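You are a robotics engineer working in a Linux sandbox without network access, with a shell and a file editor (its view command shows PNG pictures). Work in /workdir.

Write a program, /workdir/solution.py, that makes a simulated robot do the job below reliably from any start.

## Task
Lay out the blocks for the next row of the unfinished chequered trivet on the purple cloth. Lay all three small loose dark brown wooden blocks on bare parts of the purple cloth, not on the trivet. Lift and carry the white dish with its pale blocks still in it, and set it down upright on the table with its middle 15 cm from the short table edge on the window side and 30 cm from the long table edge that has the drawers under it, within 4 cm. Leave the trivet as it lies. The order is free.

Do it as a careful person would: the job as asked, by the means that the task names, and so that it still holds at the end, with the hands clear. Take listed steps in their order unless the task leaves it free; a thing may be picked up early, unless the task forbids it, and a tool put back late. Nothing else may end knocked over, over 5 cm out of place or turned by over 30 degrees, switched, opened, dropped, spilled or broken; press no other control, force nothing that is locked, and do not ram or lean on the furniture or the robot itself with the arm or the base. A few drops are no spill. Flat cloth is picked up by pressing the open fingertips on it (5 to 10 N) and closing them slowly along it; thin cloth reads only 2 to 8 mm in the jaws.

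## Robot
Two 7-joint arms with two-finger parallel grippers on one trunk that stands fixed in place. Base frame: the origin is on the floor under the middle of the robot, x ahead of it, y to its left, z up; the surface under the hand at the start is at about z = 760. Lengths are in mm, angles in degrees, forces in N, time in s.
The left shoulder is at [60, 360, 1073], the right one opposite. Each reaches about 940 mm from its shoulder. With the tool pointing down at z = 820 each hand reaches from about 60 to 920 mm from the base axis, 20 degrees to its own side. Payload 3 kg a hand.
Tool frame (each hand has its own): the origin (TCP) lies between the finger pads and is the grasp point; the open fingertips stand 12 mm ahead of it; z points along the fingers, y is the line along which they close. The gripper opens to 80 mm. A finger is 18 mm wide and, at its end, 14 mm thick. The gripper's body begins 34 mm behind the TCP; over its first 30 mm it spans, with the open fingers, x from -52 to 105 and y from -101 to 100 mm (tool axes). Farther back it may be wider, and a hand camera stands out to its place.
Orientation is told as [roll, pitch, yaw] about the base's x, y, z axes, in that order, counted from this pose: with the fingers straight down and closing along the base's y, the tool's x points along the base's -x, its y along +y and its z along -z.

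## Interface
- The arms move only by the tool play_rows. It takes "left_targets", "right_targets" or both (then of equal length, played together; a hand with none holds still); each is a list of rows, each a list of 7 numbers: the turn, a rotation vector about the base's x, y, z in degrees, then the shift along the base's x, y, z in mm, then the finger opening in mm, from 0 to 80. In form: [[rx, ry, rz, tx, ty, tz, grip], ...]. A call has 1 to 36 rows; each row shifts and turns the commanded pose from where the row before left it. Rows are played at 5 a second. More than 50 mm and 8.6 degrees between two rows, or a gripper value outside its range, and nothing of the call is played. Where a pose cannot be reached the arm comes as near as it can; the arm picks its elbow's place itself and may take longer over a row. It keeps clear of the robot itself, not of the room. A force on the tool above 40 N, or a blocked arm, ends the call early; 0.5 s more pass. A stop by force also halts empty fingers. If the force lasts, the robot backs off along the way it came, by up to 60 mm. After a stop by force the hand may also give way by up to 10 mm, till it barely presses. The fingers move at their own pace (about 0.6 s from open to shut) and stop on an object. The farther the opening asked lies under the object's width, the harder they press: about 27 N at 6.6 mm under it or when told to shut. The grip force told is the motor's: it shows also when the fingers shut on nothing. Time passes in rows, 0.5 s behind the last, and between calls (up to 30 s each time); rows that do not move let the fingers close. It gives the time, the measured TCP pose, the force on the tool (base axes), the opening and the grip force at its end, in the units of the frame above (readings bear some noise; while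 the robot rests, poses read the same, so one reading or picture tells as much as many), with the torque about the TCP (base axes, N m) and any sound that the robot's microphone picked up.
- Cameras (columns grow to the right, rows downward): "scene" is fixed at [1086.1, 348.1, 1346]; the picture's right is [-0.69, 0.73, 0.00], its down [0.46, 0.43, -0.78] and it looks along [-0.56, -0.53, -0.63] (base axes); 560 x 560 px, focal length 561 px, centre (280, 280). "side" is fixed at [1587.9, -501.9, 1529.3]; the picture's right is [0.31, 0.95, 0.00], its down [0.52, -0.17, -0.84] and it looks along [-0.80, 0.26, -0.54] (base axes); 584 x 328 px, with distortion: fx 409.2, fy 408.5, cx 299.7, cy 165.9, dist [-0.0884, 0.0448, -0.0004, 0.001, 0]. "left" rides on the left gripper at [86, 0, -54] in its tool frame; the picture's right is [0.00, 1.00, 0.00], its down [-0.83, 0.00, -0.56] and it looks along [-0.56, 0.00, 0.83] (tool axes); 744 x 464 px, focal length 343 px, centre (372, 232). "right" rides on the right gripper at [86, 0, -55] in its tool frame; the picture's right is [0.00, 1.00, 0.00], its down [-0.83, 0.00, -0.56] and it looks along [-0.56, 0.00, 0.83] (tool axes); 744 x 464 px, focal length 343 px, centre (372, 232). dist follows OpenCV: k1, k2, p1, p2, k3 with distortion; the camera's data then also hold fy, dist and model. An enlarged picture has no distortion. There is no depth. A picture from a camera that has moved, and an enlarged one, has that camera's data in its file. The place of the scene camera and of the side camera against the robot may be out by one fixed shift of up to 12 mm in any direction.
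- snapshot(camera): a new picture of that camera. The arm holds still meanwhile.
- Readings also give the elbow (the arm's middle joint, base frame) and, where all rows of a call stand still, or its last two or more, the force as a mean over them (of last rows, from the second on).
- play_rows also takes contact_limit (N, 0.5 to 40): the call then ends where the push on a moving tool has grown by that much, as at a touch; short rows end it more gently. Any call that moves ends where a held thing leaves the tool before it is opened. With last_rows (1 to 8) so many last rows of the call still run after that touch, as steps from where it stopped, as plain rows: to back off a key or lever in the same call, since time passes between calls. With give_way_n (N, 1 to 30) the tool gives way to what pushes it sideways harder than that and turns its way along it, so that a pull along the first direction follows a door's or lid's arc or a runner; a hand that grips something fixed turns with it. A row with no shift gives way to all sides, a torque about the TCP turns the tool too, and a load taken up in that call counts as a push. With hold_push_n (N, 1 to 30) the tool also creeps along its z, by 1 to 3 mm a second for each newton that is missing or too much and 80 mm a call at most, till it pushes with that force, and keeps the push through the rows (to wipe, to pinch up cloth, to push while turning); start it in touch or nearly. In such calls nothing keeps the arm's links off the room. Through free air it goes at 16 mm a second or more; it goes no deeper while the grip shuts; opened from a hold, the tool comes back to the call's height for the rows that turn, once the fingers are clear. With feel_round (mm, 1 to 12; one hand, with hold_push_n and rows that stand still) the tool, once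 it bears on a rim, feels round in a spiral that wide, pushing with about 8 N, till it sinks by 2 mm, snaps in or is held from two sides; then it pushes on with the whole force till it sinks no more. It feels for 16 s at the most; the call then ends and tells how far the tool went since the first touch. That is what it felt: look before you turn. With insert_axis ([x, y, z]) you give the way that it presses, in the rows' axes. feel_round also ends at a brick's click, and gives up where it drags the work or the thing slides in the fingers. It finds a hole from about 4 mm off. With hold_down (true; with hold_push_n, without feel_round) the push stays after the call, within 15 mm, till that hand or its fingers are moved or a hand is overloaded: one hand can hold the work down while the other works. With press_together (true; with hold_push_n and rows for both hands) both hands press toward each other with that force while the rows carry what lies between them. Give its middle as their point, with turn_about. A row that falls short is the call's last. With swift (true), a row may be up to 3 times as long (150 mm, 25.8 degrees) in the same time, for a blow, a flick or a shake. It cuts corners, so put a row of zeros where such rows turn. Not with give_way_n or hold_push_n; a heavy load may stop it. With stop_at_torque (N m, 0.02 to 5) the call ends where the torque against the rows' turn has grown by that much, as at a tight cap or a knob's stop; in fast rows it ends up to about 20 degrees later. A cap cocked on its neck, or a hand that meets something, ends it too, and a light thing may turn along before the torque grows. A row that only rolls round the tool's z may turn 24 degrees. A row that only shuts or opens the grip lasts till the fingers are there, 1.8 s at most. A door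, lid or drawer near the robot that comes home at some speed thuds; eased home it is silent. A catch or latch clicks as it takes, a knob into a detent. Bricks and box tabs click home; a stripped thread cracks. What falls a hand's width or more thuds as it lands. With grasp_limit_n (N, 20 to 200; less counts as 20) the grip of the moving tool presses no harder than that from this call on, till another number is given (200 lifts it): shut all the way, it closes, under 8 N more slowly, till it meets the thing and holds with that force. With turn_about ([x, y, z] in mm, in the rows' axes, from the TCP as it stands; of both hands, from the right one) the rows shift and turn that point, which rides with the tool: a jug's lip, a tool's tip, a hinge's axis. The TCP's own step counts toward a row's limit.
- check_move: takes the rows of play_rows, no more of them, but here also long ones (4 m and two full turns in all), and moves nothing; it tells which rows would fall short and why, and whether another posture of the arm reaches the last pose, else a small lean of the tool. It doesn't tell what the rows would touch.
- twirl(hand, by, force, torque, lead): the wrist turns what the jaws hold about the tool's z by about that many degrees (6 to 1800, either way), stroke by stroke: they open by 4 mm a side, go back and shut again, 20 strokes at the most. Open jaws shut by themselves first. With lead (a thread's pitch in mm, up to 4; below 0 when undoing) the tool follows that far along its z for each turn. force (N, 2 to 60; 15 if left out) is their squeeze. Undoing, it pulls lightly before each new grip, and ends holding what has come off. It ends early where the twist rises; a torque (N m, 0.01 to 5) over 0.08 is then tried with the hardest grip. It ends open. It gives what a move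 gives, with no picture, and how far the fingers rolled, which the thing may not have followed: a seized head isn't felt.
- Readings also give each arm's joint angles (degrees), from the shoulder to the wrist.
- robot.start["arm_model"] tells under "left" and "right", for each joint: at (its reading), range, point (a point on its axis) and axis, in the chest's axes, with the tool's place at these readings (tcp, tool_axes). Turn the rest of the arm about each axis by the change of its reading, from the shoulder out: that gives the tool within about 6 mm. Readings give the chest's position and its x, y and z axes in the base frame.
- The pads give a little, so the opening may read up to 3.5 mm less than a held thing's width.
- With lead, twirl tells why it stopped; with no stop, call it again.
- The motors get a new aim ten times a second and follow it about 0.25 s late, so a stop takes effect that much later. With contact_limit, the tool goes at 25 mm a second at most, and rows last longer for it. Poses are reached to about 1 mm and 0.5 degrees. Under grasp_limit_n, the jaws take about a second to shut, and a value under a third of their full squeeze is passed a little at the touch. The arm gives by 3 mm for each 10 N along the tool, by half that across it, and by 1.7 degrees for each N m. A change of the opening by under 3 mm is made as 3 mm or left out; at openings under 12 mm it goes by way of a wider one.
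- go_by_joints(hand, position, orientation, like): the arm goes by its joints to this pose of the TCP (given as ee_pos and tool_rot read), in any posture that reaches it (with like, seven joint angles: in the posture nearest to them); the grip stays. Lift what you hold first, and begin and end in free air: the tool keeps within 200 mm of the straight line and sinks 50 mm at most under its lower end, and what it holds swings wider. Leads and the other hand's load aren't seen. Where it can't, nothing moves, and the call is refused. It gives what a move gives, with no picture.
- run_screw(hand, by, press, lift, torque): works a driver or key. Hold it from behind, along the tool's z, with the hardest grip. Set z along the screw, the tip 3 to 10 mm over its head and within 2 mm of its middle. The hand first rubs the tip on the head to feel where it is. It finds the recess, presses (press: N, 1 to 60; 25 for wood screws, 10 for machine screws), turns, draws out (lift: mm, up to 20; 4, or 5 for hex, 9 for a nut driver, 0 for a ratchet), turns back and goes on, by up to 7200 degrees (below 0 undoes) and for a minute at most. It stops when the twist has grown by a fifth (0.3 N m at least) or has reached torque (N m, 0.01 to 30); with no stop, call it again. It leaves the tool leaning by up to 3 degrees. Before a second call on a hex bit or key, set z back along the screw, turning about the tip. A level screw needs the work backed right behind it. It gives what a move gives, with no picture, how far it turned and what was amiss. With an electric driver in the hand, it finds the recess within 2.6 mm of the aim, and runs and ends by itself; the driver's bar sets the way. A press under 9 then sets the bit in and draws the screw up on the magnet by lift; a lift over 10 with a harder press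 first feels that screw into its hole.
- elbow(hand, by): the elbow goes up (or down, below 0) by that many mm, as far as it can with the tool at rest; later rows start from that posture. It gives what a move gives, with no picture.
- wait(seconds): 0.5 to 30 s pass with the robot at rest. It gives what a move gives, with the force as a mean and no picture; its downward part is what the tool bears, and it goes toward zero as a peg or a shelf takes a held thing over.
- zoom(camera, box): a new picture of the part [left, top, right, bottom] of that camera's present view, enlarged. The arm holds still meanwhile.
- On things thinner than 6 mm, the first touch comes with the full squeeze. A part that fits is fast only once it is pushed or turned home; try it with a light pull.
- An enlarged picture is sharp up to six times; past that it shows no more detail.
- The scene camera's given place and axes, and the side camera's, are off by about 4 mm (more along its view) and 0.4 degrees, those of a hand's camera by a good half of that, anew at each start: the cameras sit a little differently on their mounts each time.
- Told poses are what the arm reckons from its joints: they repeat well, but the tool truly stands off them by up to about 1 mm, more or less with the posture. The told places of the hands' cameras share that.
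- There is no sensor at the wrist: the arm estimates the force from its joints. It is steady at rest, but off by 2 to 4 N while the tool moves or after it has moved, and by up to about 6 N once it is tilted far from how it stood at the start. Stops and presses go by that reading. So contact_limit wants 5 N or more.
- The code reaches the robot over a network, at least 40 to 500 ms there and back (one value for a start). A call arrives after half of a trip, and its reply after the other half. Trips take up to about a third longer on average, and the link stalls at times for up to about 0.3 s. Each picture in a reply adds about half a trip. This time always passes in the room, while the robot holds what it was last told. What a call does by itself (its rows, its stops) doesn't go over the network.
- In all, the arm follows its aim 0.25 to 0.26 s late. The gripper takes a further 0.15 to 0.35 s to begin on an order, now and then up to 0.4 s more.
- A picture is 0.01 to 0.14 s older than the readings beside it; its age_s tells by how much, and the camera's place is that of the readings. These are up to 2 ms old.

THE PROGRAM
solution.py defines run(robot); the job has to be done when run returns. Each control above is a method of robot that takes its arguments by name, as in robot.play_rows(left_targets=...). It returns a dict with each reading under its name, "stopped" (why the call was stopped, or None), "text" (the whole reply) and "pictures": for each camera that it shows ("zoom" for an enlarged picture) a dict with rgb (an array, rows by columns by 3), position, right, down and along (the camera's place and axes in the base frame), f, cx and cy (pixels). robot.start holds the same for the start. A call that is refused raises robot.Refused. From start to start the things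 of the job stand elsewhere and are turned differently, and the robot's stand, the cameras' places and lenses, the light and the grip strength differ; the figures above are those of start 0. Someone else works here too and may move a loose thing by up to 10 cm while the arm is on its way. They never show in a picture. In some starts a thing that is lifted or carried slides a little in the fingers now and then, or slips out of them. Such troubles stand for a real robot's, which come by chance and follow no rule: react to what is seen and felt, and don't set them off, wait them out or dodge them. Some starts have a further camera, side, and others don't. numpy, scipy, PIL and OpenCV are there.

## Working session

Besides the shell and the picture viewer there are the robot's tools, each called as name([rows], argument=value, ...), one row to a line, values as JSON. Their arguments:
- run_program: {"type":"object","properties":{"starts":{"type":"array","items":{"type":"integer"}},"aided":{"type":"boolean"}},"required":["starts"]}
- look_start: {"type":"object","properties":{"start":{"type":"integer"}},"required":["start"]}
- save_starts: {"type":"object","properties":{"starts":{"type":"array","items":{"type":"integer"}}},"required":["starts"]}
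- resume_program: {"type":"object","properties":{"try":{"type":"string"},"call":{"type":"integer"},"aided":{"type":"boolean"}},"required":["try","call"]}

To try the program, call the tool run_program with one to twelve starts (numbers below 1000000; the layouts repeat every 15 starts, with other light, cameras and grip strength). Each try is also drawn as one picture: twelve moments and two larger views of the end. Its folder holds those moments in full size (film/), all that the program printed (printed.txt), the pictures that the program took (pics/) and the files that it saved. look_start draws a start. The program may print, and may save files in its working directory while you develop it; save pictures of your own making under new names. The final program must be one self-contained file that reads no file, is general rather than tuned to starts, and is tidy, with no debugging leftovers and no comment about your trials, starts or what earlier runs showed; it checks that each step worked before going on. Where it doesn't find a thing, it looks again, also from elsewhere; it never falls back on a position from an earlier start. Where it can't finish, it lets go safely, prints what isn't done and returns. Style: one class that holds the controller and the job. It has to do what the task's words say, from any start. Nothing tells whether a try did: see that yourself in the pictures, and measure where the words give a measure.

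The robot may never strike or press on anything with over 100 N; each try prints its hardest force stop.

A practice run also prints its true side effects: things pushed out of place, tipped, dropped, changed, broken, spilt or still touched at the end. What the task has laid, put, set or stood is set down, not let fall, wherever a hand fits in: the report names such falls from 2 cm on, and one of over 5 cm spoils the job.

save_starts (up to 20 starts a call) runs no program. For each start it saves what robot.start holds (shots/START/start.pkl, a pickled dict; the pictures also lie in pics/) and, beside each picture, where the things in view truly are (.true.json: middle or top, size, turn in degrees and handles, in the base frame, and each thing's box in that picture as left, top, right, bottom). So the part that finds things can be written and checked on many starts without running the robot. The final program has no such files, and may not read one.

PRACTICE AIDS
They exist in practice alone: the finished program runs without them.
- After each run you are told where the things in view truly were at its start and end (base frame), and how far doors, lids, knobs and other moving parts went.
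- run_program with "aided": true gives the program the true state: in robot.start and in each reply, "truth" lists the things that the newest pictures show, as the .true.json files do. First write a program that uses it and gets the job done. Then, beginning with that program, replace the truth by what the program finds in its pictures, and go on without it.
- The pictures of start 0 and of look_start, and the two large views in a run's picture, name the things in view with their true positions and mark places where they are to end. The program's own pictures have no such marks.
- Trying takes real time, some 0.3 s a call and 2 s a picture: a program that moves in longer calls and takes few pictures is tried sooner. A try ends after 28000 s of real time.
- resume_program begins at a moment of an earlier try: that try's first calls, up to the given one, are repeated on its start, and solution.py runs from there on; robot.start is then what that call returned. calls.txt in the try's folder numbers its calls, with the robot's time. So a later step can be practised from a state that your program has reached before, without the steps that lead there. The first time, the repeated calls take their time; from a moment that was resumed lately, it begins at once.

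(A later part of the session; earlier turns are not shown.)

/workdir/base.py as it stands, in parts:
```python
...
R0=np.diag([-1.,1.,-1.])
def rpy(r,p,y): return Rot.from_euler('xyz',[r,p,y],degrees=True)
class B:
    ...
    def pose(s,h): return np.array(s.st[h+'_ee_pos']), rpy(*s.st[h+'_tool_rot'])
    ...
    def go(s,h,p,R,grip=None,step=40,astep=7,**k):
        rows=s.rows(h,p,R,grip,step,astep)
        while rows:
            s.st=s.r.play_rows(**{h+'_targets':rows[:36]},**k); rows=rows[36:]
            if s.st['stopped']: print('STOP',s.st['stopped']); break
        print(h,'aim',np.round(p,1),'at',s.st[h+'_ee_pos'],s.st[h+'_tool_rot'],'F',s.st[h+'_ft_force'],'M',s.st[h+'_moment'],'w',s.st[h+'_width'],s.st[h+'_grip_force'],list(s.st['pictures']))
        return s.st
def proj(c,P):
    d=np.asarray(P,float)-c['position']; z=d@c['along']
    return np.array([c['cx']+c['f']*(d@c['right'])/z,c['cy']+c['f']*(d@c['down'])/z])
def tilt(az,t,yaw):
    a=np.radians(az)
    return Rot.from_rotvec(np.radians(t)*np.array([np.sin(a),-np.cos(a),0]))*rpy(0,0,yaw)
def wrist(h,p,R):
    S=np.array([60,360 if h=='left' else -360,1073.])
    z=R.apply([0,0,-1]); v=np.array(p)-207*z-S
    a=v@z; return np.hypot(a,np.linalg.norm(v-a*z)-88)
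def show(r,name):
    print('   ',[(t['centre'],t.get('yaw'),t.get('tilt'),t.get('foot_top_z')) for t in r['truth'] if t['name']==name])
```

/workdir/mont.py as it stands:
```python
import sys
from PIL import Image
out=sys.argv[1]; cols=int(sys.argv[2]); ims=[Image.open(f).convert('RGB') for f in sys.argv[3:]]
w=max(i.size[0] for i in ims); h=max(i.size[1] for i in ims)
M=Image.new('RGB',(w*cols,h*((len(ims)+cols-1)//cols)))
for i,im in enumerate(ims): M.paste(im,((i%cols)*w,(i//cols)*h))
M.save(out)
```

```bash
cd /workdir; head -32 runs/005_start0/printed.txt | cut -c1-250; cd runs/005_start0/pics; ls *.png; python3 ../../../mont.py /workdir/v/a.png 3 $(ls *zoom.png); python3 ../../../mont.py /workdir/v/b.png 3 $(ls *right.png | tail -n +2 | head -9)
```

```text
left aim [700 100 900] at [699.3, 99.2, 900.2] [44.0, 0.0, -57.4] F [0.4, 4.0, 0.6] M [-0.18, 0.0, -0.3] w 80.0 0.1 []
left aim [700 100 900] at [701.4, 101.6, 899.7] [-0.3, -43.9, 33.0] F [0.3, 2.4, 0.2] M [-0.13, 0.02, 0.03] w 19.7 0.0 []
left aim [ 600  300 1000] at [598.9, 298.8, 999.5] [0.0, -0.2, -0.2] F [-0.8, -0.7, -1.7] M [0.26, -0.2, 0.06] w 79.8 0.0 []
right aim [655 -91 830] at [654.9, -90.5, 830.5] [-0.2, 0.0, 99.1] F [-1.1, 0.5, -0.4] M [0.09, -0.17, -0.1] w 31.9 0.0 []
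right aim [655 -91 790] at [654.7, -90.8, 789.3] [0.1, 0.3, 99.0] F [-0.6, 0.9, -0.2] M [0.03, -0.06, -0.03] w 31.9 0.0 []
STOP stopped in row 8 (right hand): the force on the tool changed by as much as was asked; the commanded pose now lies on the row's line, as far along as the tool got
right aim [655 -91 766] at [655.0, -91.1, 772.3] [0.1, -0.1, 99.0] F [-0.7, -0.1, -0.7] M [0.15, -0.07, 0.04] w 31.9 0.0 []
time: 15.4
left_ee_pos: [599.3, 299.6, 999.9]
left_tool_rot: [0.1, -0.1, 0.0]
left_ft_force: [-1.3, -0.4, -0.1]
left_moment: [-0.01, -0.4, 0.1]
left_width: 79.8
left_grip_force: 0.1
left_joint angles: [0.0, 3.8, 6.4, 125.0, -0.8, 51.1, 6.9]
left_elbow: [163.0, 350.9, 1383.1]
right_ee_pos: [655.0, -9
right aim [655.  -91.1 774.3] at [655.3, -91.2, 774.3] [0.1, -0.2, 99.0] F [-0.7, -0.6, -1.3] M [0.05, -0.02, -0.09] w 31.9 0.1 []
right aim [655.  -91.1 774.3] at [655.2, -91.2, 774.3] [0.1, -0.2, 99.0] F [-0.7, -0.6, -1.3] M [0.06, -0.02, -0.09] w 12.2 27.4 []
12.2 27.0
right aim [655.  -91.1 802.3] at [655.0, -91.6, 801.8] [-0.1, 0.3, 99.0] F [-0.1, 0.5, -0.2] M [0.11, 0.1, -0.15] w 12.2 26.7 []
    [([728.0, 114.0, 764.0], -158.0, 0, [760.0, 768.0]), ([773.0, 38.0, 764.0], -49.0, 0, [760.0, 768.0]), ([655.0, -92.0, 792.0], -81.0, 0, [787.0, 796.0])]
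right aim [ 800 -180  802] at [798.9, -178.9, 801.7] [-0.3, 0.0, 23.3] F [-0.3, 0.4, -1.4] M [0.07, 0.0, -0.1] w 12.2 26.7 []
    [([728.0, 114.0, 764.0], -158.0, 0, [760.0, 768.0]), ([773.0, 38.0, 764.0], -49.0, 0, [760.0, 768.0]), ([799.0, -179.0, 792.0], -157.0, 0, [788.0, 796.0])]
STOP stopped in row 11 (right hand): the force on the tool changed by as much as was asked; the commanded pose now lies on the row's line, as far along as the tool got
right aim [ 800 -180  770] at [801.2, -179.4, 776.1] [0.2, 0.1, 22.8] F [0.1, 0.2, 0.6] M [0.22, -0.06, -0.13] w 12.2 26.8 []
    [([728.0, 114.0, 764.0], -158.0, 0, [760.0, 768.0]), ([773.0, 38.0, 764.0], -49.0, 0, [760.0, 768.0]), ([801.0, -180.0, 766.0], -157.0, 0, [762.0, 770.0])]
right aim [ 801.2 -179.4  777.1] at [800.3, -180.2, 776.6] [-0.3, -0.1, 22.8] F [-0.2, -1.0, -0.6] M [0.29, -0.06, 0.03] w 12.2 26.8 []
right aim [ 801.2 -179.4  777.1] at [801.8, -179.2, 776.5] [0.1, 0.1, 22.8] F [-0.4, -0.6, -1.8] M [0.09, -0.01, -0.11] w 21.2 0.0 []
right aim [ 801.2 -179.4  836.1] at [800.4, -179.9, 835.8] [0.3, -0.2, 23.3] F [-0.3, 0.4, -0.7] M [0.06, 0.0, -0.15] w 21.2 0.0 []
    [([728.0, 114.0, 764.0], -158.0, 0, [760.0, 768.0]), ([773.0, 38.0, 764.0], -49.0, 0, [760.0, 768.0]), ([802.0, -179.0, 771.0], -157.0, 22, [762.0, 780.0])]
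right aim [ 671 -470  882] at [672.0, -469.1, 882.0] [-20.2, 0.3, 90.1] F [-1.0, 0.7, -1.5] M [0.13, -0.04, -0.21] w 26.1 0.0 []
000_left.png
000_right.png
000_scene.png
000_side.png
002_zoom.png
005_zoom.png
006_zoom.png
010_right.png
012_right.png
019_right.png
021_right.png
024_right.png
028_right.png
032_right.png
034_right.png
035_zoom.png
039_right.png
041_right.png
042_zoom.png
045_right.png
050_right.png
```

View /workdir/v/a.png

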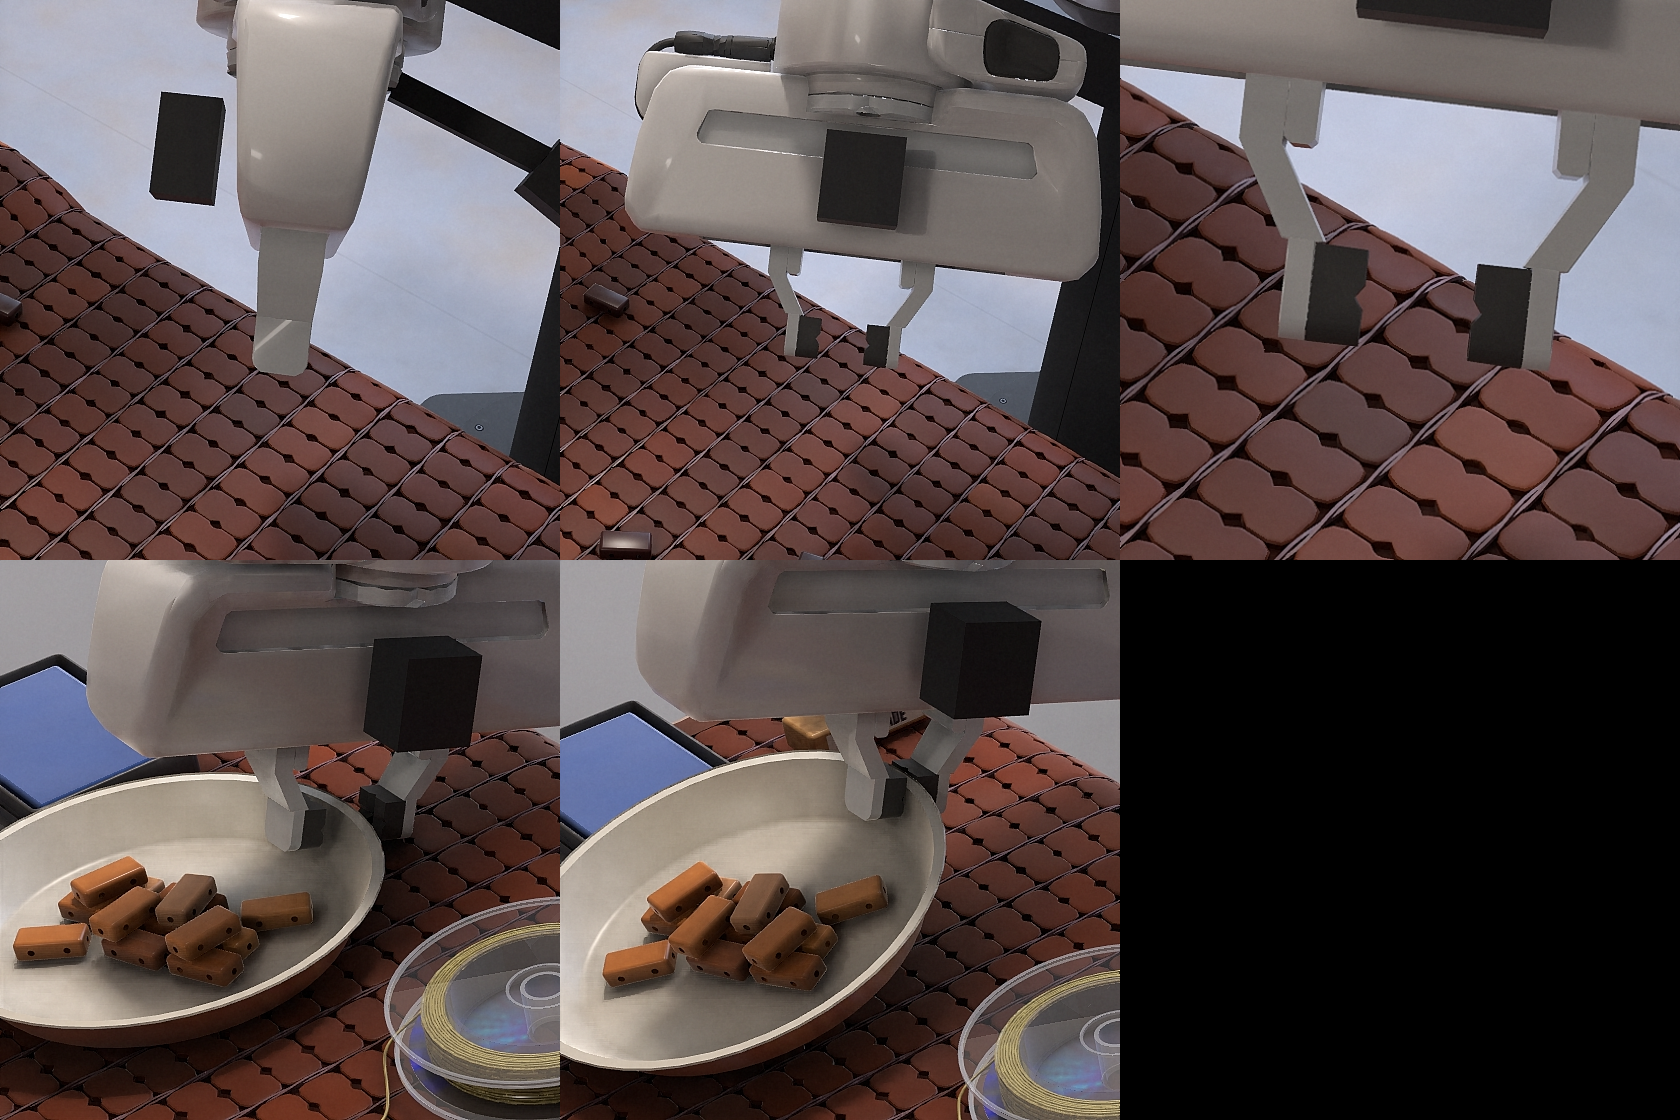

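View /workdir/v/b.png

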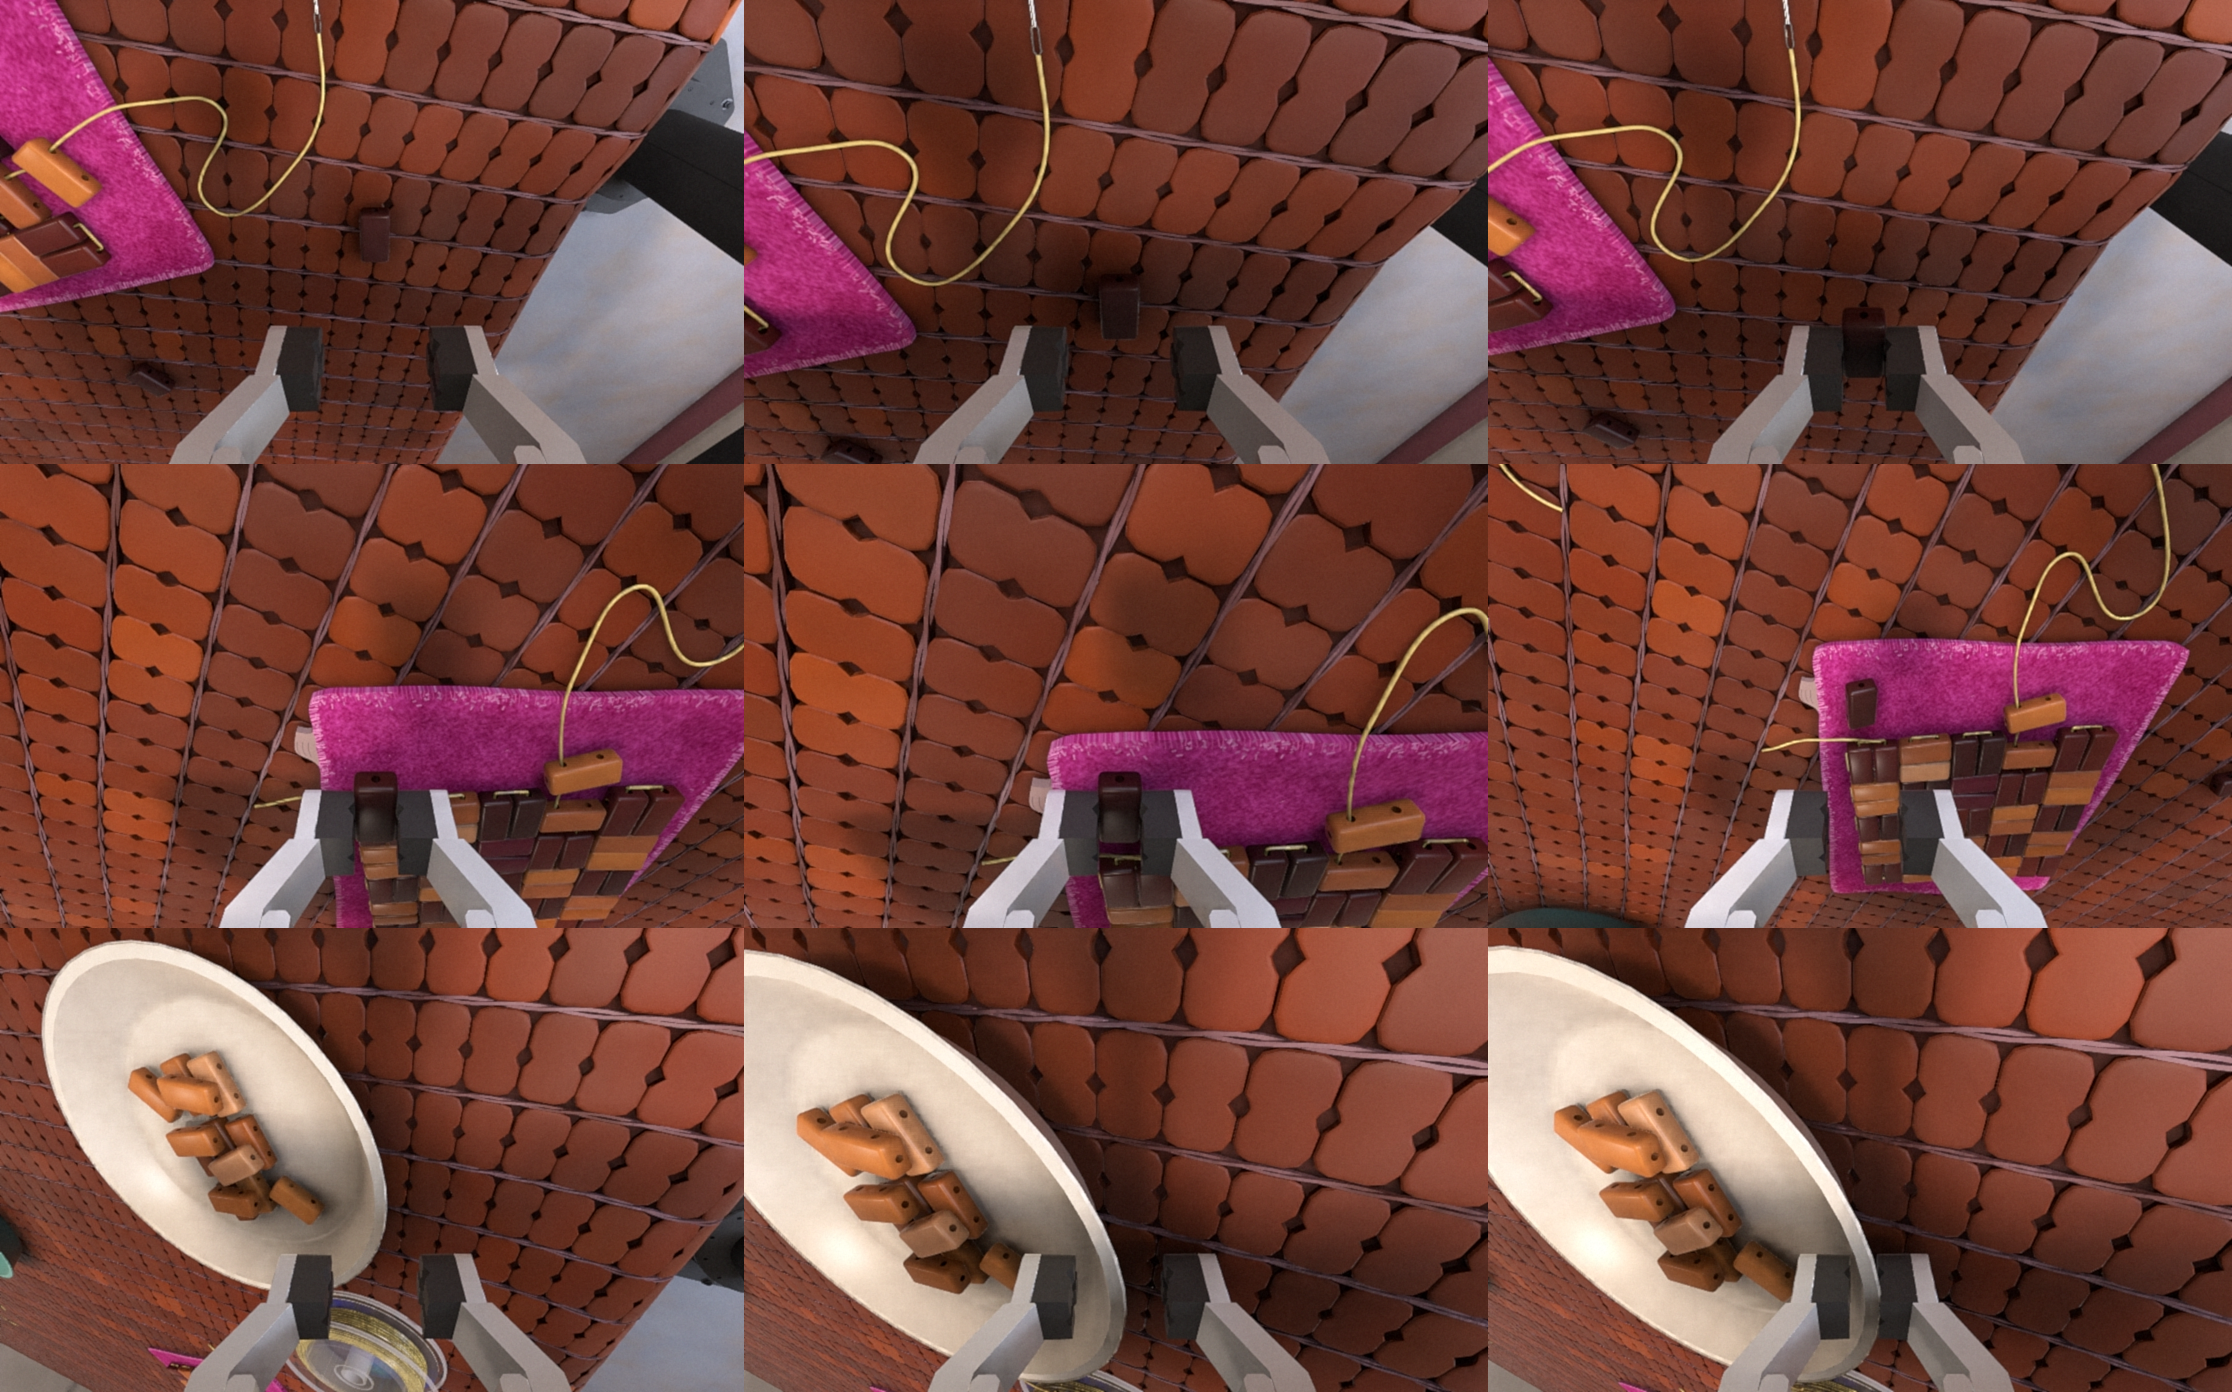

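```bash
cd /workdir; cat base.py > solution.py; cat >> solution.py <<'E'
def run(robot):
    b=B(robot)
    sc=robot.start['pictures']['scene']
    def zoom(P,half):
        u=proj(sc,P); return robot.zoom(camera='scene',box=[int(u[0]-half),int(u[1]-half),int(u[0]+half),int(u[1]+half)])
    b.go('left',[600,300,1000],rpy(0,0,0),grip=80)
    for (x,y,yaw,t),(px,py),dz in (((655,-91,99,0),(800,-180),3.2),((773,38,-49,0),(786,-147),2.2),((728,114,22,10),(755,-80),4.5)):
        if t==0 and x>700: t=15
        R=tilt(yaw if t else 0,t,yaw)
        if x==773: R=tilt(41,0,-49)
        if x==773:
            R=tilt(41,15,41)
        b.go('right',[x,y,830],R,grip=32 if x!=773 else 45)
        b.go('right',[x,y,785],R)
        b.go('right',[x,y,766],R,step=3,contact_limit=6)
        p,_=b.pose('right'); z0=p[2]
        b.go('right',p+[0,0,1.5],R)
        b.go('right',p+[0,0,1.5],R,grip=0)
        b.go('right',p+[0,0,30],R)
        R=tilt(23,t,23)
        b.go('right',[px,py,802],R)
        b.go('right',[px,py,z0+1.5+dz+3],R,step=5)
        b.go('right',[px,py,z0+1.5+dz],R,step=1)
        show(robot.snapshot(camera='right'),'dark wooden block')
        b.st=robot.play_rows(right_targets=[[0,0,0,0,0,0,21 if x!=773 else 33]]); b.grip['right']=21 if x!=773 else 33
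        show(b.st,'dark wooden block')
        b.go('right',[px,py,830],R,step=10)
        show(robot.snapshot(camera='right'),'dark wooden block')
    zoom([780,-140,765],46)
    # dish
    R=tilt(0,22,90)
    z=R.apply([0,0,-1]); g=np.array([750-79,-470,781])
    b.go('right',g+[0,0,100],R,grip=26)
    b.go('right',g-40*z,R)
    b.go('right',g,R,step=3,contact_limit=6)
    p,_=b.pose('right')
    b.go('right',p,R,grip=0)
    show(robot.snapshot(camera='right'),'white dish')
    b.go('right',p+[0,0,12],tilt(0,35,90),step=2,astep=2)
    show(b.st,'white dish')
    R2=tilt(0,35,90)
    b.go('right',p+[0,0,40],R2,step=5)
    show(robot.snapshot(camera='right'),'white dish'); zoom([700,-470,800],60)
    b.st=robot.wait(seconds=2); print(b.st['right_width'],b.st['right_grip_force'],b.st['right_ft_force'],b.st['right_moment'])
    show(b.st,'white dish')
    q=p+[-50,540,0]
    for k in range(1,5):
        b.go('right',p+(q-p)*k/4+[0,0,40],R2,step=15)
        show(b.st,'white dish')
    show(robot.snapshot(camera='right'),'white dish'); zoom([700,70,800],90)
    b.go('right',q+[0,0,12],R2,step=5)
    show(b.st,'white dish')
    b.go('right',q,R,step=2,astep=2)
    show(b.st,'white dish')
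    b.go('right',q,R,grip=26)
    b.go('right',q-50*z,R)
    show(robot.snapshot(camera='right'),'white dish')
E
```

```text
(no output)
```

run_program(starts=[0], aided=true)

```text
start 0: the program ran to its end; ended at 83 s after 62 calls; force stops 0; side effects: none; picture: runs/006_start0/film.png
truly, at the start (base frame, mm): dark wooden block middle [728.0, 114.0, 764.0], turned -158.0 degrees; microfibre cloth middle [850.0, -95.0, 761.0], its own corners [[910.0, 15.0, 762.0], [727.0, -61.0, 762.0], [789.0, -207.0, 762.0], [974.0, -126.0, 762.0]], 100% lying open; dark wooden block middle [773.0, 38.0, 764.0], turned -49.0 degrees; dark wooden block middle [655.0, -91.0, 764.0], turned -81.0 degrees; white dish middle [750.0, -470.0, 772.0], turned 180.0 degrees; bamboo mat top [1300.0, -261.0, 760.0], turned 180.0 degrees; line spool middle [686.0, -319.0, 771.0], turned 180.0 degrees; threading needle middle [690.0, -193.0, 761.0], turned -80.0 degrees; spool line middle [745.0, -333.0, 764.0]; working line middle [732.0, -118.0, 762.0]; pale wooden block middle [716.0, -447.0, 768.0], turned -33.0 degrees; pale wooden block middle [747.0, -444.0, 776.0], turned 7.0 degrees; pale wooden block middle [740.0, -447.0, 768.0], turned -69.0 degrees; pale wooden block middle [753.0, -438.0, 768.0], turned -68.0 degrees; pale wooden block middle [740.0, -468.0, 776.0], turned 32.0 degrees; pale wooden block middle [736.0, -476.0, 768.0], turned -69.0 degrees
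truly, at the end (base frame, mm): dark wooden block middle [756.0, -81.0, 767.0], turned -156.0 degrees; microfibre cloth middle [850.0, -95.0, 761.0], its own corners [[910.0, 15.0, 762.0], [728.0, -63.0, 762.0], [789.0, -207.0, 762.0], [974.0, -126.0, 762.0]], 100% lying open; dark wooden block middle [786.0, -147.0, 767.0], turned -66.0 degrees; dark wooden block middle [801.0, -182.0, 767.0], turned -157.0 degrees; white dish middle [699.0, 72.0, 772.0], turned -179.0 degrees; bamboo mat top [1300.0, -261.0, 760.0], turned 180.0 degrees; pale wooden block middle [665.0, 94.0, 768.0], turned -33.0 degrees; pale wooden block middle [688.0, 74.0, 776.0], turned 33.0 degrees; pale wooden block middle [684.0, 66.0, 768.0], turned -69.0 degrees; pale wooden block middle [688.0, 94.0, 768.0], turned -68.0 degrees; pale wooden block middle [695.0, 97.0, 776.0], turned 8.0 degrees; pale wooden block middle [699.0, 69.0, 768.0], turned -66.0 degrees; pale wooden block middle [694.0, 39.0, 768.0], turned -67.0 degrees; pale wooden block middle [701.0, 41.0, 776.0], turned -1.0 degrees; pale wooden block middle [708.0, 66.0, 776.0], turned 15.0 degrees; pale wooden block middle [701.0, 104.0, 768.0], turned -67.0 degrees
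truly, parts that move: block pair turns from 0 (shut) to 16 (open) degrees: -0.1 at the start, -0.1 to -0 on the way, -0.1 at the end; block pair turns from 0 (shut) to 16 (open) degrees: -0.1 at the start, -0.1 to -0 on the way, -0.1 at the end; block pair turns from 0 (shut) to 16 (open) degrees: -0.1 at the start, -0.1 to -0 on the way, -0 at the end; block pair turns from 0 (shut) to 16 (open) degrees: -0.1 at the start, -0.1 to -0 on the way, -0 at the end; block pair turns from 0 (shut) to 16 (open) degrees: -0.1 at the start, -0.1 to -0 on the way, -0.1 at the end; block pair turns from 0 (shut) to 16 (open) degrees: -0.1 at the start, -0.1 to -0 on the way, -0 at the end; block pair turns from 0 (shut) to 16 (open) degrees: -0.1 at the start, -0.1 to -0 on the way, -0 at the end; block pair turns from 0 (shut) to 16 (open) degrees: -0.1 at the start, -0.1 to -0.1 on the way, -0.1 at the end
 [0.08, 0.0, -0.11] w 26.1 0.1 []
STOP stopped in row 14 (right hand): the force on the tool changed by as much as was asked; the commanded pose now lies on the row's line, as far along as the tool got
right aim [ 671 -470  781] at [670.6, -468.9, 781.6] [-21.8, 0.2, 89.7] F [-0.6, 0.1, 1.4] M [0.17, 0.05, -0.13] w 26.1 0.0 []
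right aim [ 670.6 -468.9  781.6] at [670.8, -469.2, 782.5] [-22.9, -0.1, 90.1] F [0.7, -0.6, 2.7] M [0.3, -0.35, -0.23] w 7.0 27.0 []
    [([749.0, -469.0, 773.0], -179.0, 0, [760.0, 785.0])]
right aim [ 670.6 -468.9  793.6] at [671.0, -469.2, 792.9] [-34.0, 0.0, 90.2] F [0.2, 1.1, -1.3] M [0.08, 0.12, -0.4] w 4.1 26.6 []
    [([750.0, -469.0, 780.0], -179.0, 3, [763.0, 797.0])]
right aim [ 670.6 -468.9  821.6] at [669.7, -468.7, 821.5] [-35.3, 0.1, 90.2] F [1.3, 1.1, -2.2] M [0.04, 0.1, -0.4] w 4.1 26.7 []
    [([749.0, -468.0, 810.0], -179.0, 2, [795.0, 825.0])]
4.1 26.6 [1.2, 1.1, -2.1] [0.06, 0.11, -0.41]
    [([749.0, -469.0, 810.0], -179.0, 2, [795.0, 825.0])]
right aim [ 658.1 -333.9  821.6] at [657.5, -333.6, 821.0] [-35.3, 0.0, 89.7] F [0.7, 0.5, -0.7] M [0.1, 0.06, -0.19] w 4.1 27.3 []
    [([737.0, -334.0, 810.0], -180.0, 2, [794.0, 825.0])]
right aim [ 645.6 -198.9  821.6] at [646.0, -198.9, 822.2] [-34.8, 0.1, 89.8] F [0.0, 1.2, -1.3] M [0.13, 0.06, -0.25] w 4.1 27.6 []
    [([725.0, -199.0, 810.0], -180.0, 2, [794.0, 826.0])]
right aim [633.1 -63.9 821.6] at [632.8, -64.2, 821.8] [-35.1, -0.2, 90.3] F [0.7, 0.0, -0.4] M [0.22, 0.13, -0.23] w 4.1 26.9 []
    [([711.0, -63.0, 810.0], -179.0, 2, [795.0, 826.0])]
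right aim [620.6  71.1 821.6] at [621.6, 70.9, 821.3] [-34.9, -0.1, 90.1] F [0.0, 1.0, -1.8] M [0.19, -0.09, -0.29] w 4.1 27.3 []
    [([700.0, 72.0, 809.0], -179.0, 2, [794.0, 825.0])]
    [([700.0, 72.0, 809.0], -179.0, 2, [794.0, 825.0])]
right aim [620.6  71.1 793.6] at [619.9, 71.4, 793.9] [-34.9, 0.1, 89.7] F [-0.6, -0.6, -1.9] M [0.21, -0.01, -0.14] w 4.1 27.0 []
    [([699.0, 72.0, 782.0], -180.0, 2, [766.0, 798.0])]
right aim [620.6  71.1 781.6] at [620.6, 71.7, 783.1] [-23.2, 0.1, 89.9] F [-0.4, -0.7, 4.1] M [0.16, -0.38, -0.21] w 6.7 26.9 []
    [([699.0, 72.0, 773.0], -180.0, 0, [760.0, 786.0])]
right aim [620.6  71.1 781.6] at [620.1, 71.4, 780.7] [-20.5, -0.1, 89.9] F [-0.8, 2.0, 2.5] M [0.23, 0.18, -0.14] w 25.8 0.1 []
right aim [601.9  71.1 828. ] at [602.0, 70.3, 826.8] [-22.4, -0.1, 90.5] F [0.2, 0.2, -0.7] M [0.12, 0.1, -0.26] w 25.8 0.0 []
    [([699.0, 72.0, 772.0], -179.0, 0, [760.0, 785.0])]
```

```bash
cd /workdir; head -48 runs/006_start0/printed.txt | cut -c1-220; cd runs/006_start0/pics; python3 ../../../mont.py /workdir/v/a.png 3 $(ls *zoom.png)
```

```text
left aim [ 600  300 1000] at [599.9, 300.6, 999.8] [-0.1, 0.0, -0.1] F [-1.3, -0.7, 0.6] M [0.07, -0.16, -0.09] w 80.0 0.0 []
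right aim [655 -91 830] at [654.7, -90.7, 830.5] [0.1, 0.1, 99.1] F [0.2, -0.4, -1.2] M [0.13, 0.0, -0.07] w 31.6 0.0 []
right aim [655 -91 785] at [654.3, -91.2, 784.2] [-0.1, -0.1, 99.1] F [-0.7, 0.8, -1.2] M [0.09, -0.06, -0.08] w 31.6 0.1 []
STOP stopped in row 7 (right hand): the force on the tool changed by as much as was asked; the commanded pose now lies on the row's line, as far along as the tool got
right aim [655 -91 766] at [655.7, -91.0, 772.3] [0.0, -0.1, 99.0] F [-0.4, 0.6, -0.6] M [0.03, -0.02, 0.02] w 31.9 0.2 []
right aim [655.7 -91.  773.8] at [655.8, -91.2, 773.3] [-0.1, -0.1, 99.0] F [-0.4, 0.2, -0.8] M [0.11, -0.06, -0.09] w 31.6 0.1 []
right aim [655.7 -91.  773.8] at [655.6, -91.2, 774.4] [0.3, 0.1, 99.0] F [-0.3, 0.3, -1.0] M [0.08, 0.0, -0.14] w 12.2 27.3 []
right aim [655.7 -91.  802.3] at [655.2, -91.3, 801.6] [-0.3, 0.3, 99.0] F [-1.4, 0.8, -1.0] M [-0.02, -0.1, -0.11] w 12.2 27.0 []
right aim [ 800 -180  802] at [800.1, -179.5, 801.2] [0.2, -0.1, 22.8] F [-0.7, 0.1, -0.2] M [0.16, -0.01, -0.04] w 12.2 26.8 []
right aim [ 800. -180.  780.] at [800.7, -180.1, 781.3] [0.1, -0.1, 22.9] F [-1.0, -0.2, -0.5] M [0.15, -0.2, -0.07] w 12.2 27.3 []
right aim [ 800. -180.  777.] at [800.0, -181.1, 776.7] [0.1, -0.1, 22.9] F [-1.5, -0.8, -0.6] M [0.18, -0.2, -0.09] w 12.2 27.2 []
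    [([728.0, 114.0, 764.0], -158.0, 0, [760.0, 768.0]), ([773.0, 38.0, 764.0], -49.0, 0, [760.0, 768.0]), ([800.0, -181.0, 767.0], -157.0, 0, [763.0, 771.0])]
    [([728.0, 114.0, 764.0], -158.0, 0, [760.0, 768.0]), ([773.0, 38.0, 764.0], -49.0, 0, [760.0, 768.0]), ([800.0, -180.0, 767.0], -157.0, 2, [763.0, 772.0])]
right aim [ 800 -180  830] at [799.7, -180.5, 830.4] [0.2, 0.1, 22.9] F [0.1, 0.4, -0.1] M [0.13, 0.01, -0.16] w 21.2 0.1 []
    [([728.0, 114.0, 764.0], -158.0, 0, [760.0, 768.0]), ([773.0, 38.0, 764.0], -49.0, 0, [760.0, 768.0]), ([800.0, -180.0, 767.0], -157.0, 2, [763.0, 772.0])]
right aim [773  38 830] at [772.9, 38.5, 829.2] [-0.3, -15.0, 40.7] F [0.0, 0.4, -1.4] M [0.16, 0.01, -0.08] w 45.2 0.1 []
right aim [773  38 785] at [773.0, 37.2, 785.8] [0.2, -15.2, 41.1] F [-0.9, 0.1, -1.0] M [0.19, -0.1, -0.1] w 45.2 0.1 []
STOP stopped in row 7 (right hand): the force on the tool changed by as much as was asked; the commanded pose now lies on the row's line, as far along as the tool got
right aim [773  38 766] at [773.3, 38.2, 774.1] [0.0, -15.3, 41.0] F [-0.7, 0.6, -0.3] M [0.05, -0.01, -0.1] w 45.2 0.0 []
right aim [773.3  38.2 775.6] at [773.0, 37.8, 775.2] [0.0, -14.8, 41.0] F [-1.0, 0.4, -0.8] M [0.06, -0.14, -0.1] w 45.2 0.1 []
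right aim [773.3  38.2 775.6] at [773.1, 37.8, 775.4] [0.0, -14.8, 41.0] F [-0.9, 0.4, -0.7] M [0.07, -0.13, -0.1] w 24.9 26.7 []
right aim [773.3  38.2 804.1] at [773.1, 39.2, 805.4] [0.0, -14.9, 41.0] F [0.1, 0.4, -0.9] M [0.16, 0.0, -0.12] w 24.9 26.6 []
right aim [ 786 -147  802] at [785.8, -147.3, 800.9] [0.0, -15.1, 23.2] F [0.0, 1.5, 0.2] M [0.09, 0.0, -0.22] w 24.9 27.3 []
right aim [ 786.  -147.   780.8] at [786.7, -146.6, 781.2] [0.0, -15.1, 22.7] F [-0.1, 0.0, -0.7] M [0.13, -0.01, -0.06] w 24.9 27.0 []
right aim [ 786.  -147.   777.8] at [785.7, -147.5, 777.9] [0.0, -15.1, 23.2] F [0.8, -0.3, -1.4] M [0.26, 0.05, -0.11] w 24.9 26.8 []
    [([728.0, 114.0, 764.0], -158.0, 0, [760.0, 768.0]), ([786.0, -148.0, 767.0], -67.0, 0, [762.0, 771.0]), ([800.0, -180.0, 767.0], -157.0, 2, [763.0, 772.0])]
    [([728.0, 114.0, 764.0], -158.0, 0, [760.0, 768.0]), ([786.0, -147.0, 767.0], -66.0, 3, [762.0, 771.0]), ([801.0, -182.0, 767.0], -157.0, 5, [762.0, 772.0])]
right aim [ 786 -147  830] at [785.5, -146.0, 829.8] [-0.1, -14.8, 22.9] F [0.0, 1.4, -2.1] M [0.21, -0.11, -0.33] w 33.1 0.0 []
    [([728.0, 114.0, 764.0], -158.0, 0, [760.0, 768.0]), ([786.0, -147.0, 767.0], -66.0, 3, [762.0, 771.0]), ([801.0, -182.0, 767.0], -157.0, 5, [762.0, 772.0])]
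right aim [728 114 830] at [728.0, 113.2, 830.9] [0.1, -9.9, 22.1] F [-0.1, 0.1, -1.1] M [0.19, -0.07, -0.11] w 33.1 0.0 []
right aim [728 114 785] at [727.5, 114.2, 785.3] [0.2, -10.0, 22.1] F [0.0, 0.8, 1.2] M [0.02, -0.02, -0.1] w 33.1 0.1 []
STOP stopped in row 7 (right hand): the force on the tool changed by as much as was asked; the commanded pose now lies on the row's line, as far along as the tool got
right aim [728 114 766] at [728.1, 114.3, 773.6] [-0.3, -10.1, 21.7] F [-0.7, -0.5, 0.2] M [0.32, -0.05, -0.12] w 33.1 0.1 []
right aim [728.1 114.3 775.1] at [728.2, 114.3, 774.7] [0.2, -9.9, 22.2] F [-0.4, 0.3, -1.1] M [0.1, 0.08, -0.11] w 33.1 0.2 []
right aim [728.1 114.3 775.1] at [728.4, 113.8, 775.8] [-0.3, -10.1, 21.7] F [-0.3, 0.7, -0.9] M [0.16, -0.11, -0.14] w 12.2 26.7 []
right aim [728.1 114.3 803.6] at [728.4, 114.5, 803.5] [0.2, -9.9, 22.2] F [0.0, -0.6, -0.6] M [0.18, 0.04, -0.02] w 12.2 27.0 []
right aim [755 -80 802] at [754.3, -80.0, 802.2] [-0.1, -10.1, 22.9] F [-0.8, 0.5, -1.7] M [0.14, -0.1, -0.08] w 12.2 27.1 []
right aim [755.  -80.  782.6] at [754.8, -79.9, 782.4] [0.0, -10.1, 22.9] F [-0.3, -0.1, -1.8] M [0.3, -0.08, 0.0] w 12.2 27.2 []
right aim [755.  -80.  779.6] at [755.3, -79.3, 779.9] [-0.1, -10.1, 22.9] F [-0.3, 0.1, -0.4] M [0.2, -0.09, -0.01] w 12.2 26.6 []
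    [([755.0, -80.0, 768.0], -157.0, 0, [764.0, 772.0]), ([786.0, -147.0, 767.0], -66.0, 3, [762.0, 771.0]), ([801.0, -182.0, 767.0], -157.0, 5, [762.0, 772.0])]
    [([757.0, -82.0, 767.0], -156.0, 4, [762.0, 772.0]), ([786.0, -147.0, 767.0], -66.0, 3, [762.0, 771.0]), ([801.0, -182.0, 767.0], -157.0, 5, [762.0, 772.0])]
right aim [755 -80 830] at [755.5, -80.5, 829.5] [0.2, -9.7, 22.8] F [-0.3, 0.6, -1.2] M [0.1, -0.04, -0.16] w 21.2 0.2 []
    [([756.0, -81.0, 767.0], -156.0, 4, [762.0, 772.0]), ([786.0, -147.0, 767.0], -66.0, 3, [762.0, 771.0]), ([801.0, -182.0, 767.0], -157.0, 5, [762.0, 772.0])]
right aim [ 671 -470  881] at [670.8, -469.0, 881.1] [-22.3, -0.1, 90.3] F [0.0, 1.1, -0.9] M [0.1, 0.05, -0.22] w 26.1 0.0 []
right aim [ 656.  -470.   818.1] at [655.4, -470.9, 818.6] [-21.7, -0.1, 89.7] F [-0.4, 0.8, 0.4] M [0.08, 0.0, -0.11] w 26.1 0.1 []
STOP stopped in row 14 (right hand): the force on the tool changed by as much as was asked; the commanded pose now lies on the row's line, as far along as the tool got
right aim [ 671 -470  781] at [670.6, -468.9, 781.6] [-21.8, 0.2, 89.7] F [-0.6, 0.1, 1.4] M [0.17, 0.05, -0.13] w 26.1 0.0 []
right aim [ 670.6 -468.9  781.6] at [670.8, -469.2, 782.5] [-22.9, -0.1, 90.1] F [0.7, -0.6, 2.7] M [0.3, -0.35, -0.23] w 7.0 27.0 []
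```

View /workdir/v/a.png

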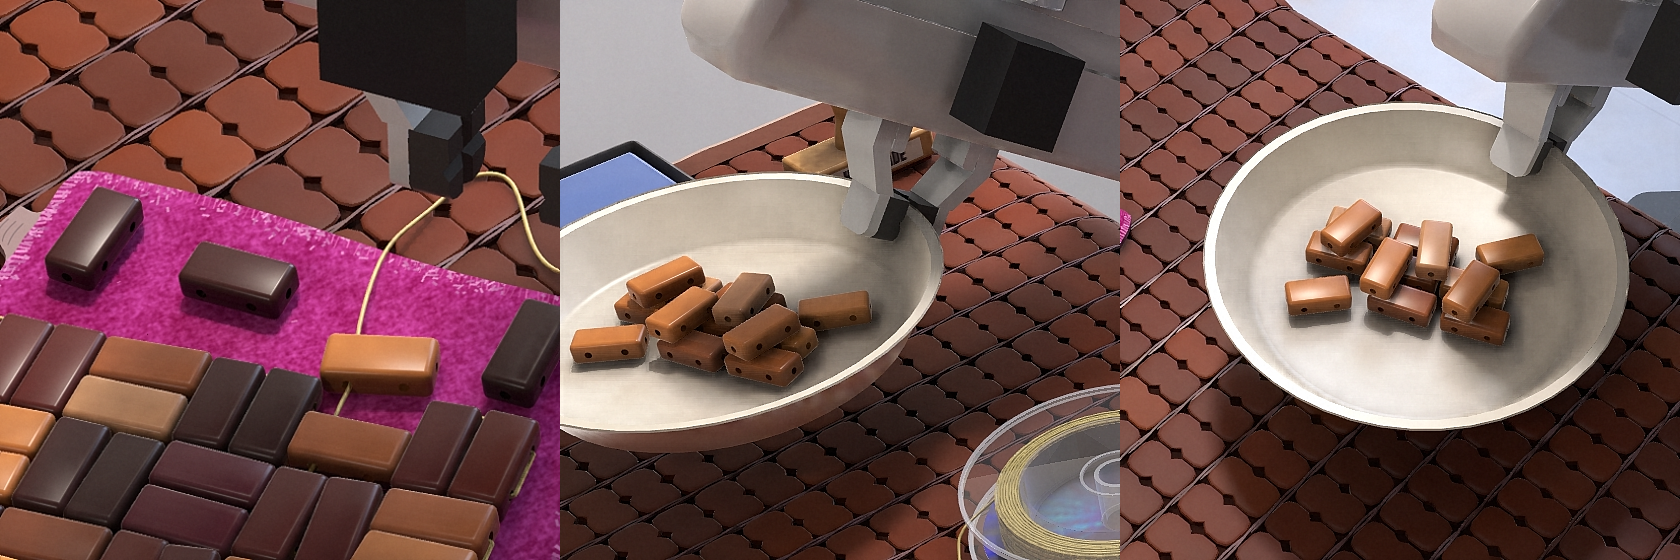

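```bash
cd /workdir; cat base.py > solution.py; cat >> solution.py <<'E'
import json
def view(h,P,dist,yaw=None):
    S=np.array([60,360 if h=='left' else -360])
    if yaw is None: yaw=0
    for pitch in (24,18,12,6,0,-6,-12):
        R=rpy(0,pitch,yaw); M=R.as_matrix()@R0
        d=np.array([-.56,0,.83])-.15*np.array([-.83,0,-.56]); d/=np.linalg.norm(d)
        p=np.array([P[0],P[1],760])-M@(d*dist+np.array([86,0,-54]))
        if wrist(h,p,R)<705: break
    return p,R
def run(robot):
    b=B(robot)
    blocks={tuple(t['centre']):t for t in robot.start['truth'] if t['name']=='dark wooden block'}
    cloth=[t for t in robot.start['truth'] if 'cloth' in t['name']][0]['centre']
    log=[]
    def snap(h,tag):
        r=robot.snapshot(camera=h); log.append((tag,h,r['truth'])); json.dump(log,open('log.json','w'))
        return r
    b.go('right',[500,-450,1000],rpy(0,0,0))
    for P in ((620,300),(640,60),(820,140)):
        b.go('left',*view('left',P,300)); r=snap('left','survey')
    blocks=[t for t in r['truth'] if t['name']=='dark wooden block']
    for t in blocks:
        c=t['centre']
        if c[1]-cloth[1]>80:
            az=np.degrees(np.arctan2(c[1]-360,c[0]-60))
            b.go('left',*view('left',c,170,az)); snap('left','close')
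    b.go('left',[500,450,1000],rpy(0,0,0))
    for P in ((740,-420),(640,-130),(800,-100)):
        b.go('right',*view('right',P,300)); snap('right','survey')
    b.go('right',*view('right',(cloth[0]-70,cloth[1]-30),190,23)); snap('right','cloth')
    for t in blocks:
        c=t['centre']
        if c[1]-cloth[1]<=80:
            az=np.degrees(np.arctan2(c[1]+360,c[0]-60))
            b.go('right',*view('right',c,170,az)); snap('right','close')
    for k in range(12):
        r=robot.play_rows(right_targets=[[0,0,0,0,0,5*(-1)**k,80]]); print(r['right_ee_pos'],r['right_tool_rot'])
E
```

```text
(no output)
```

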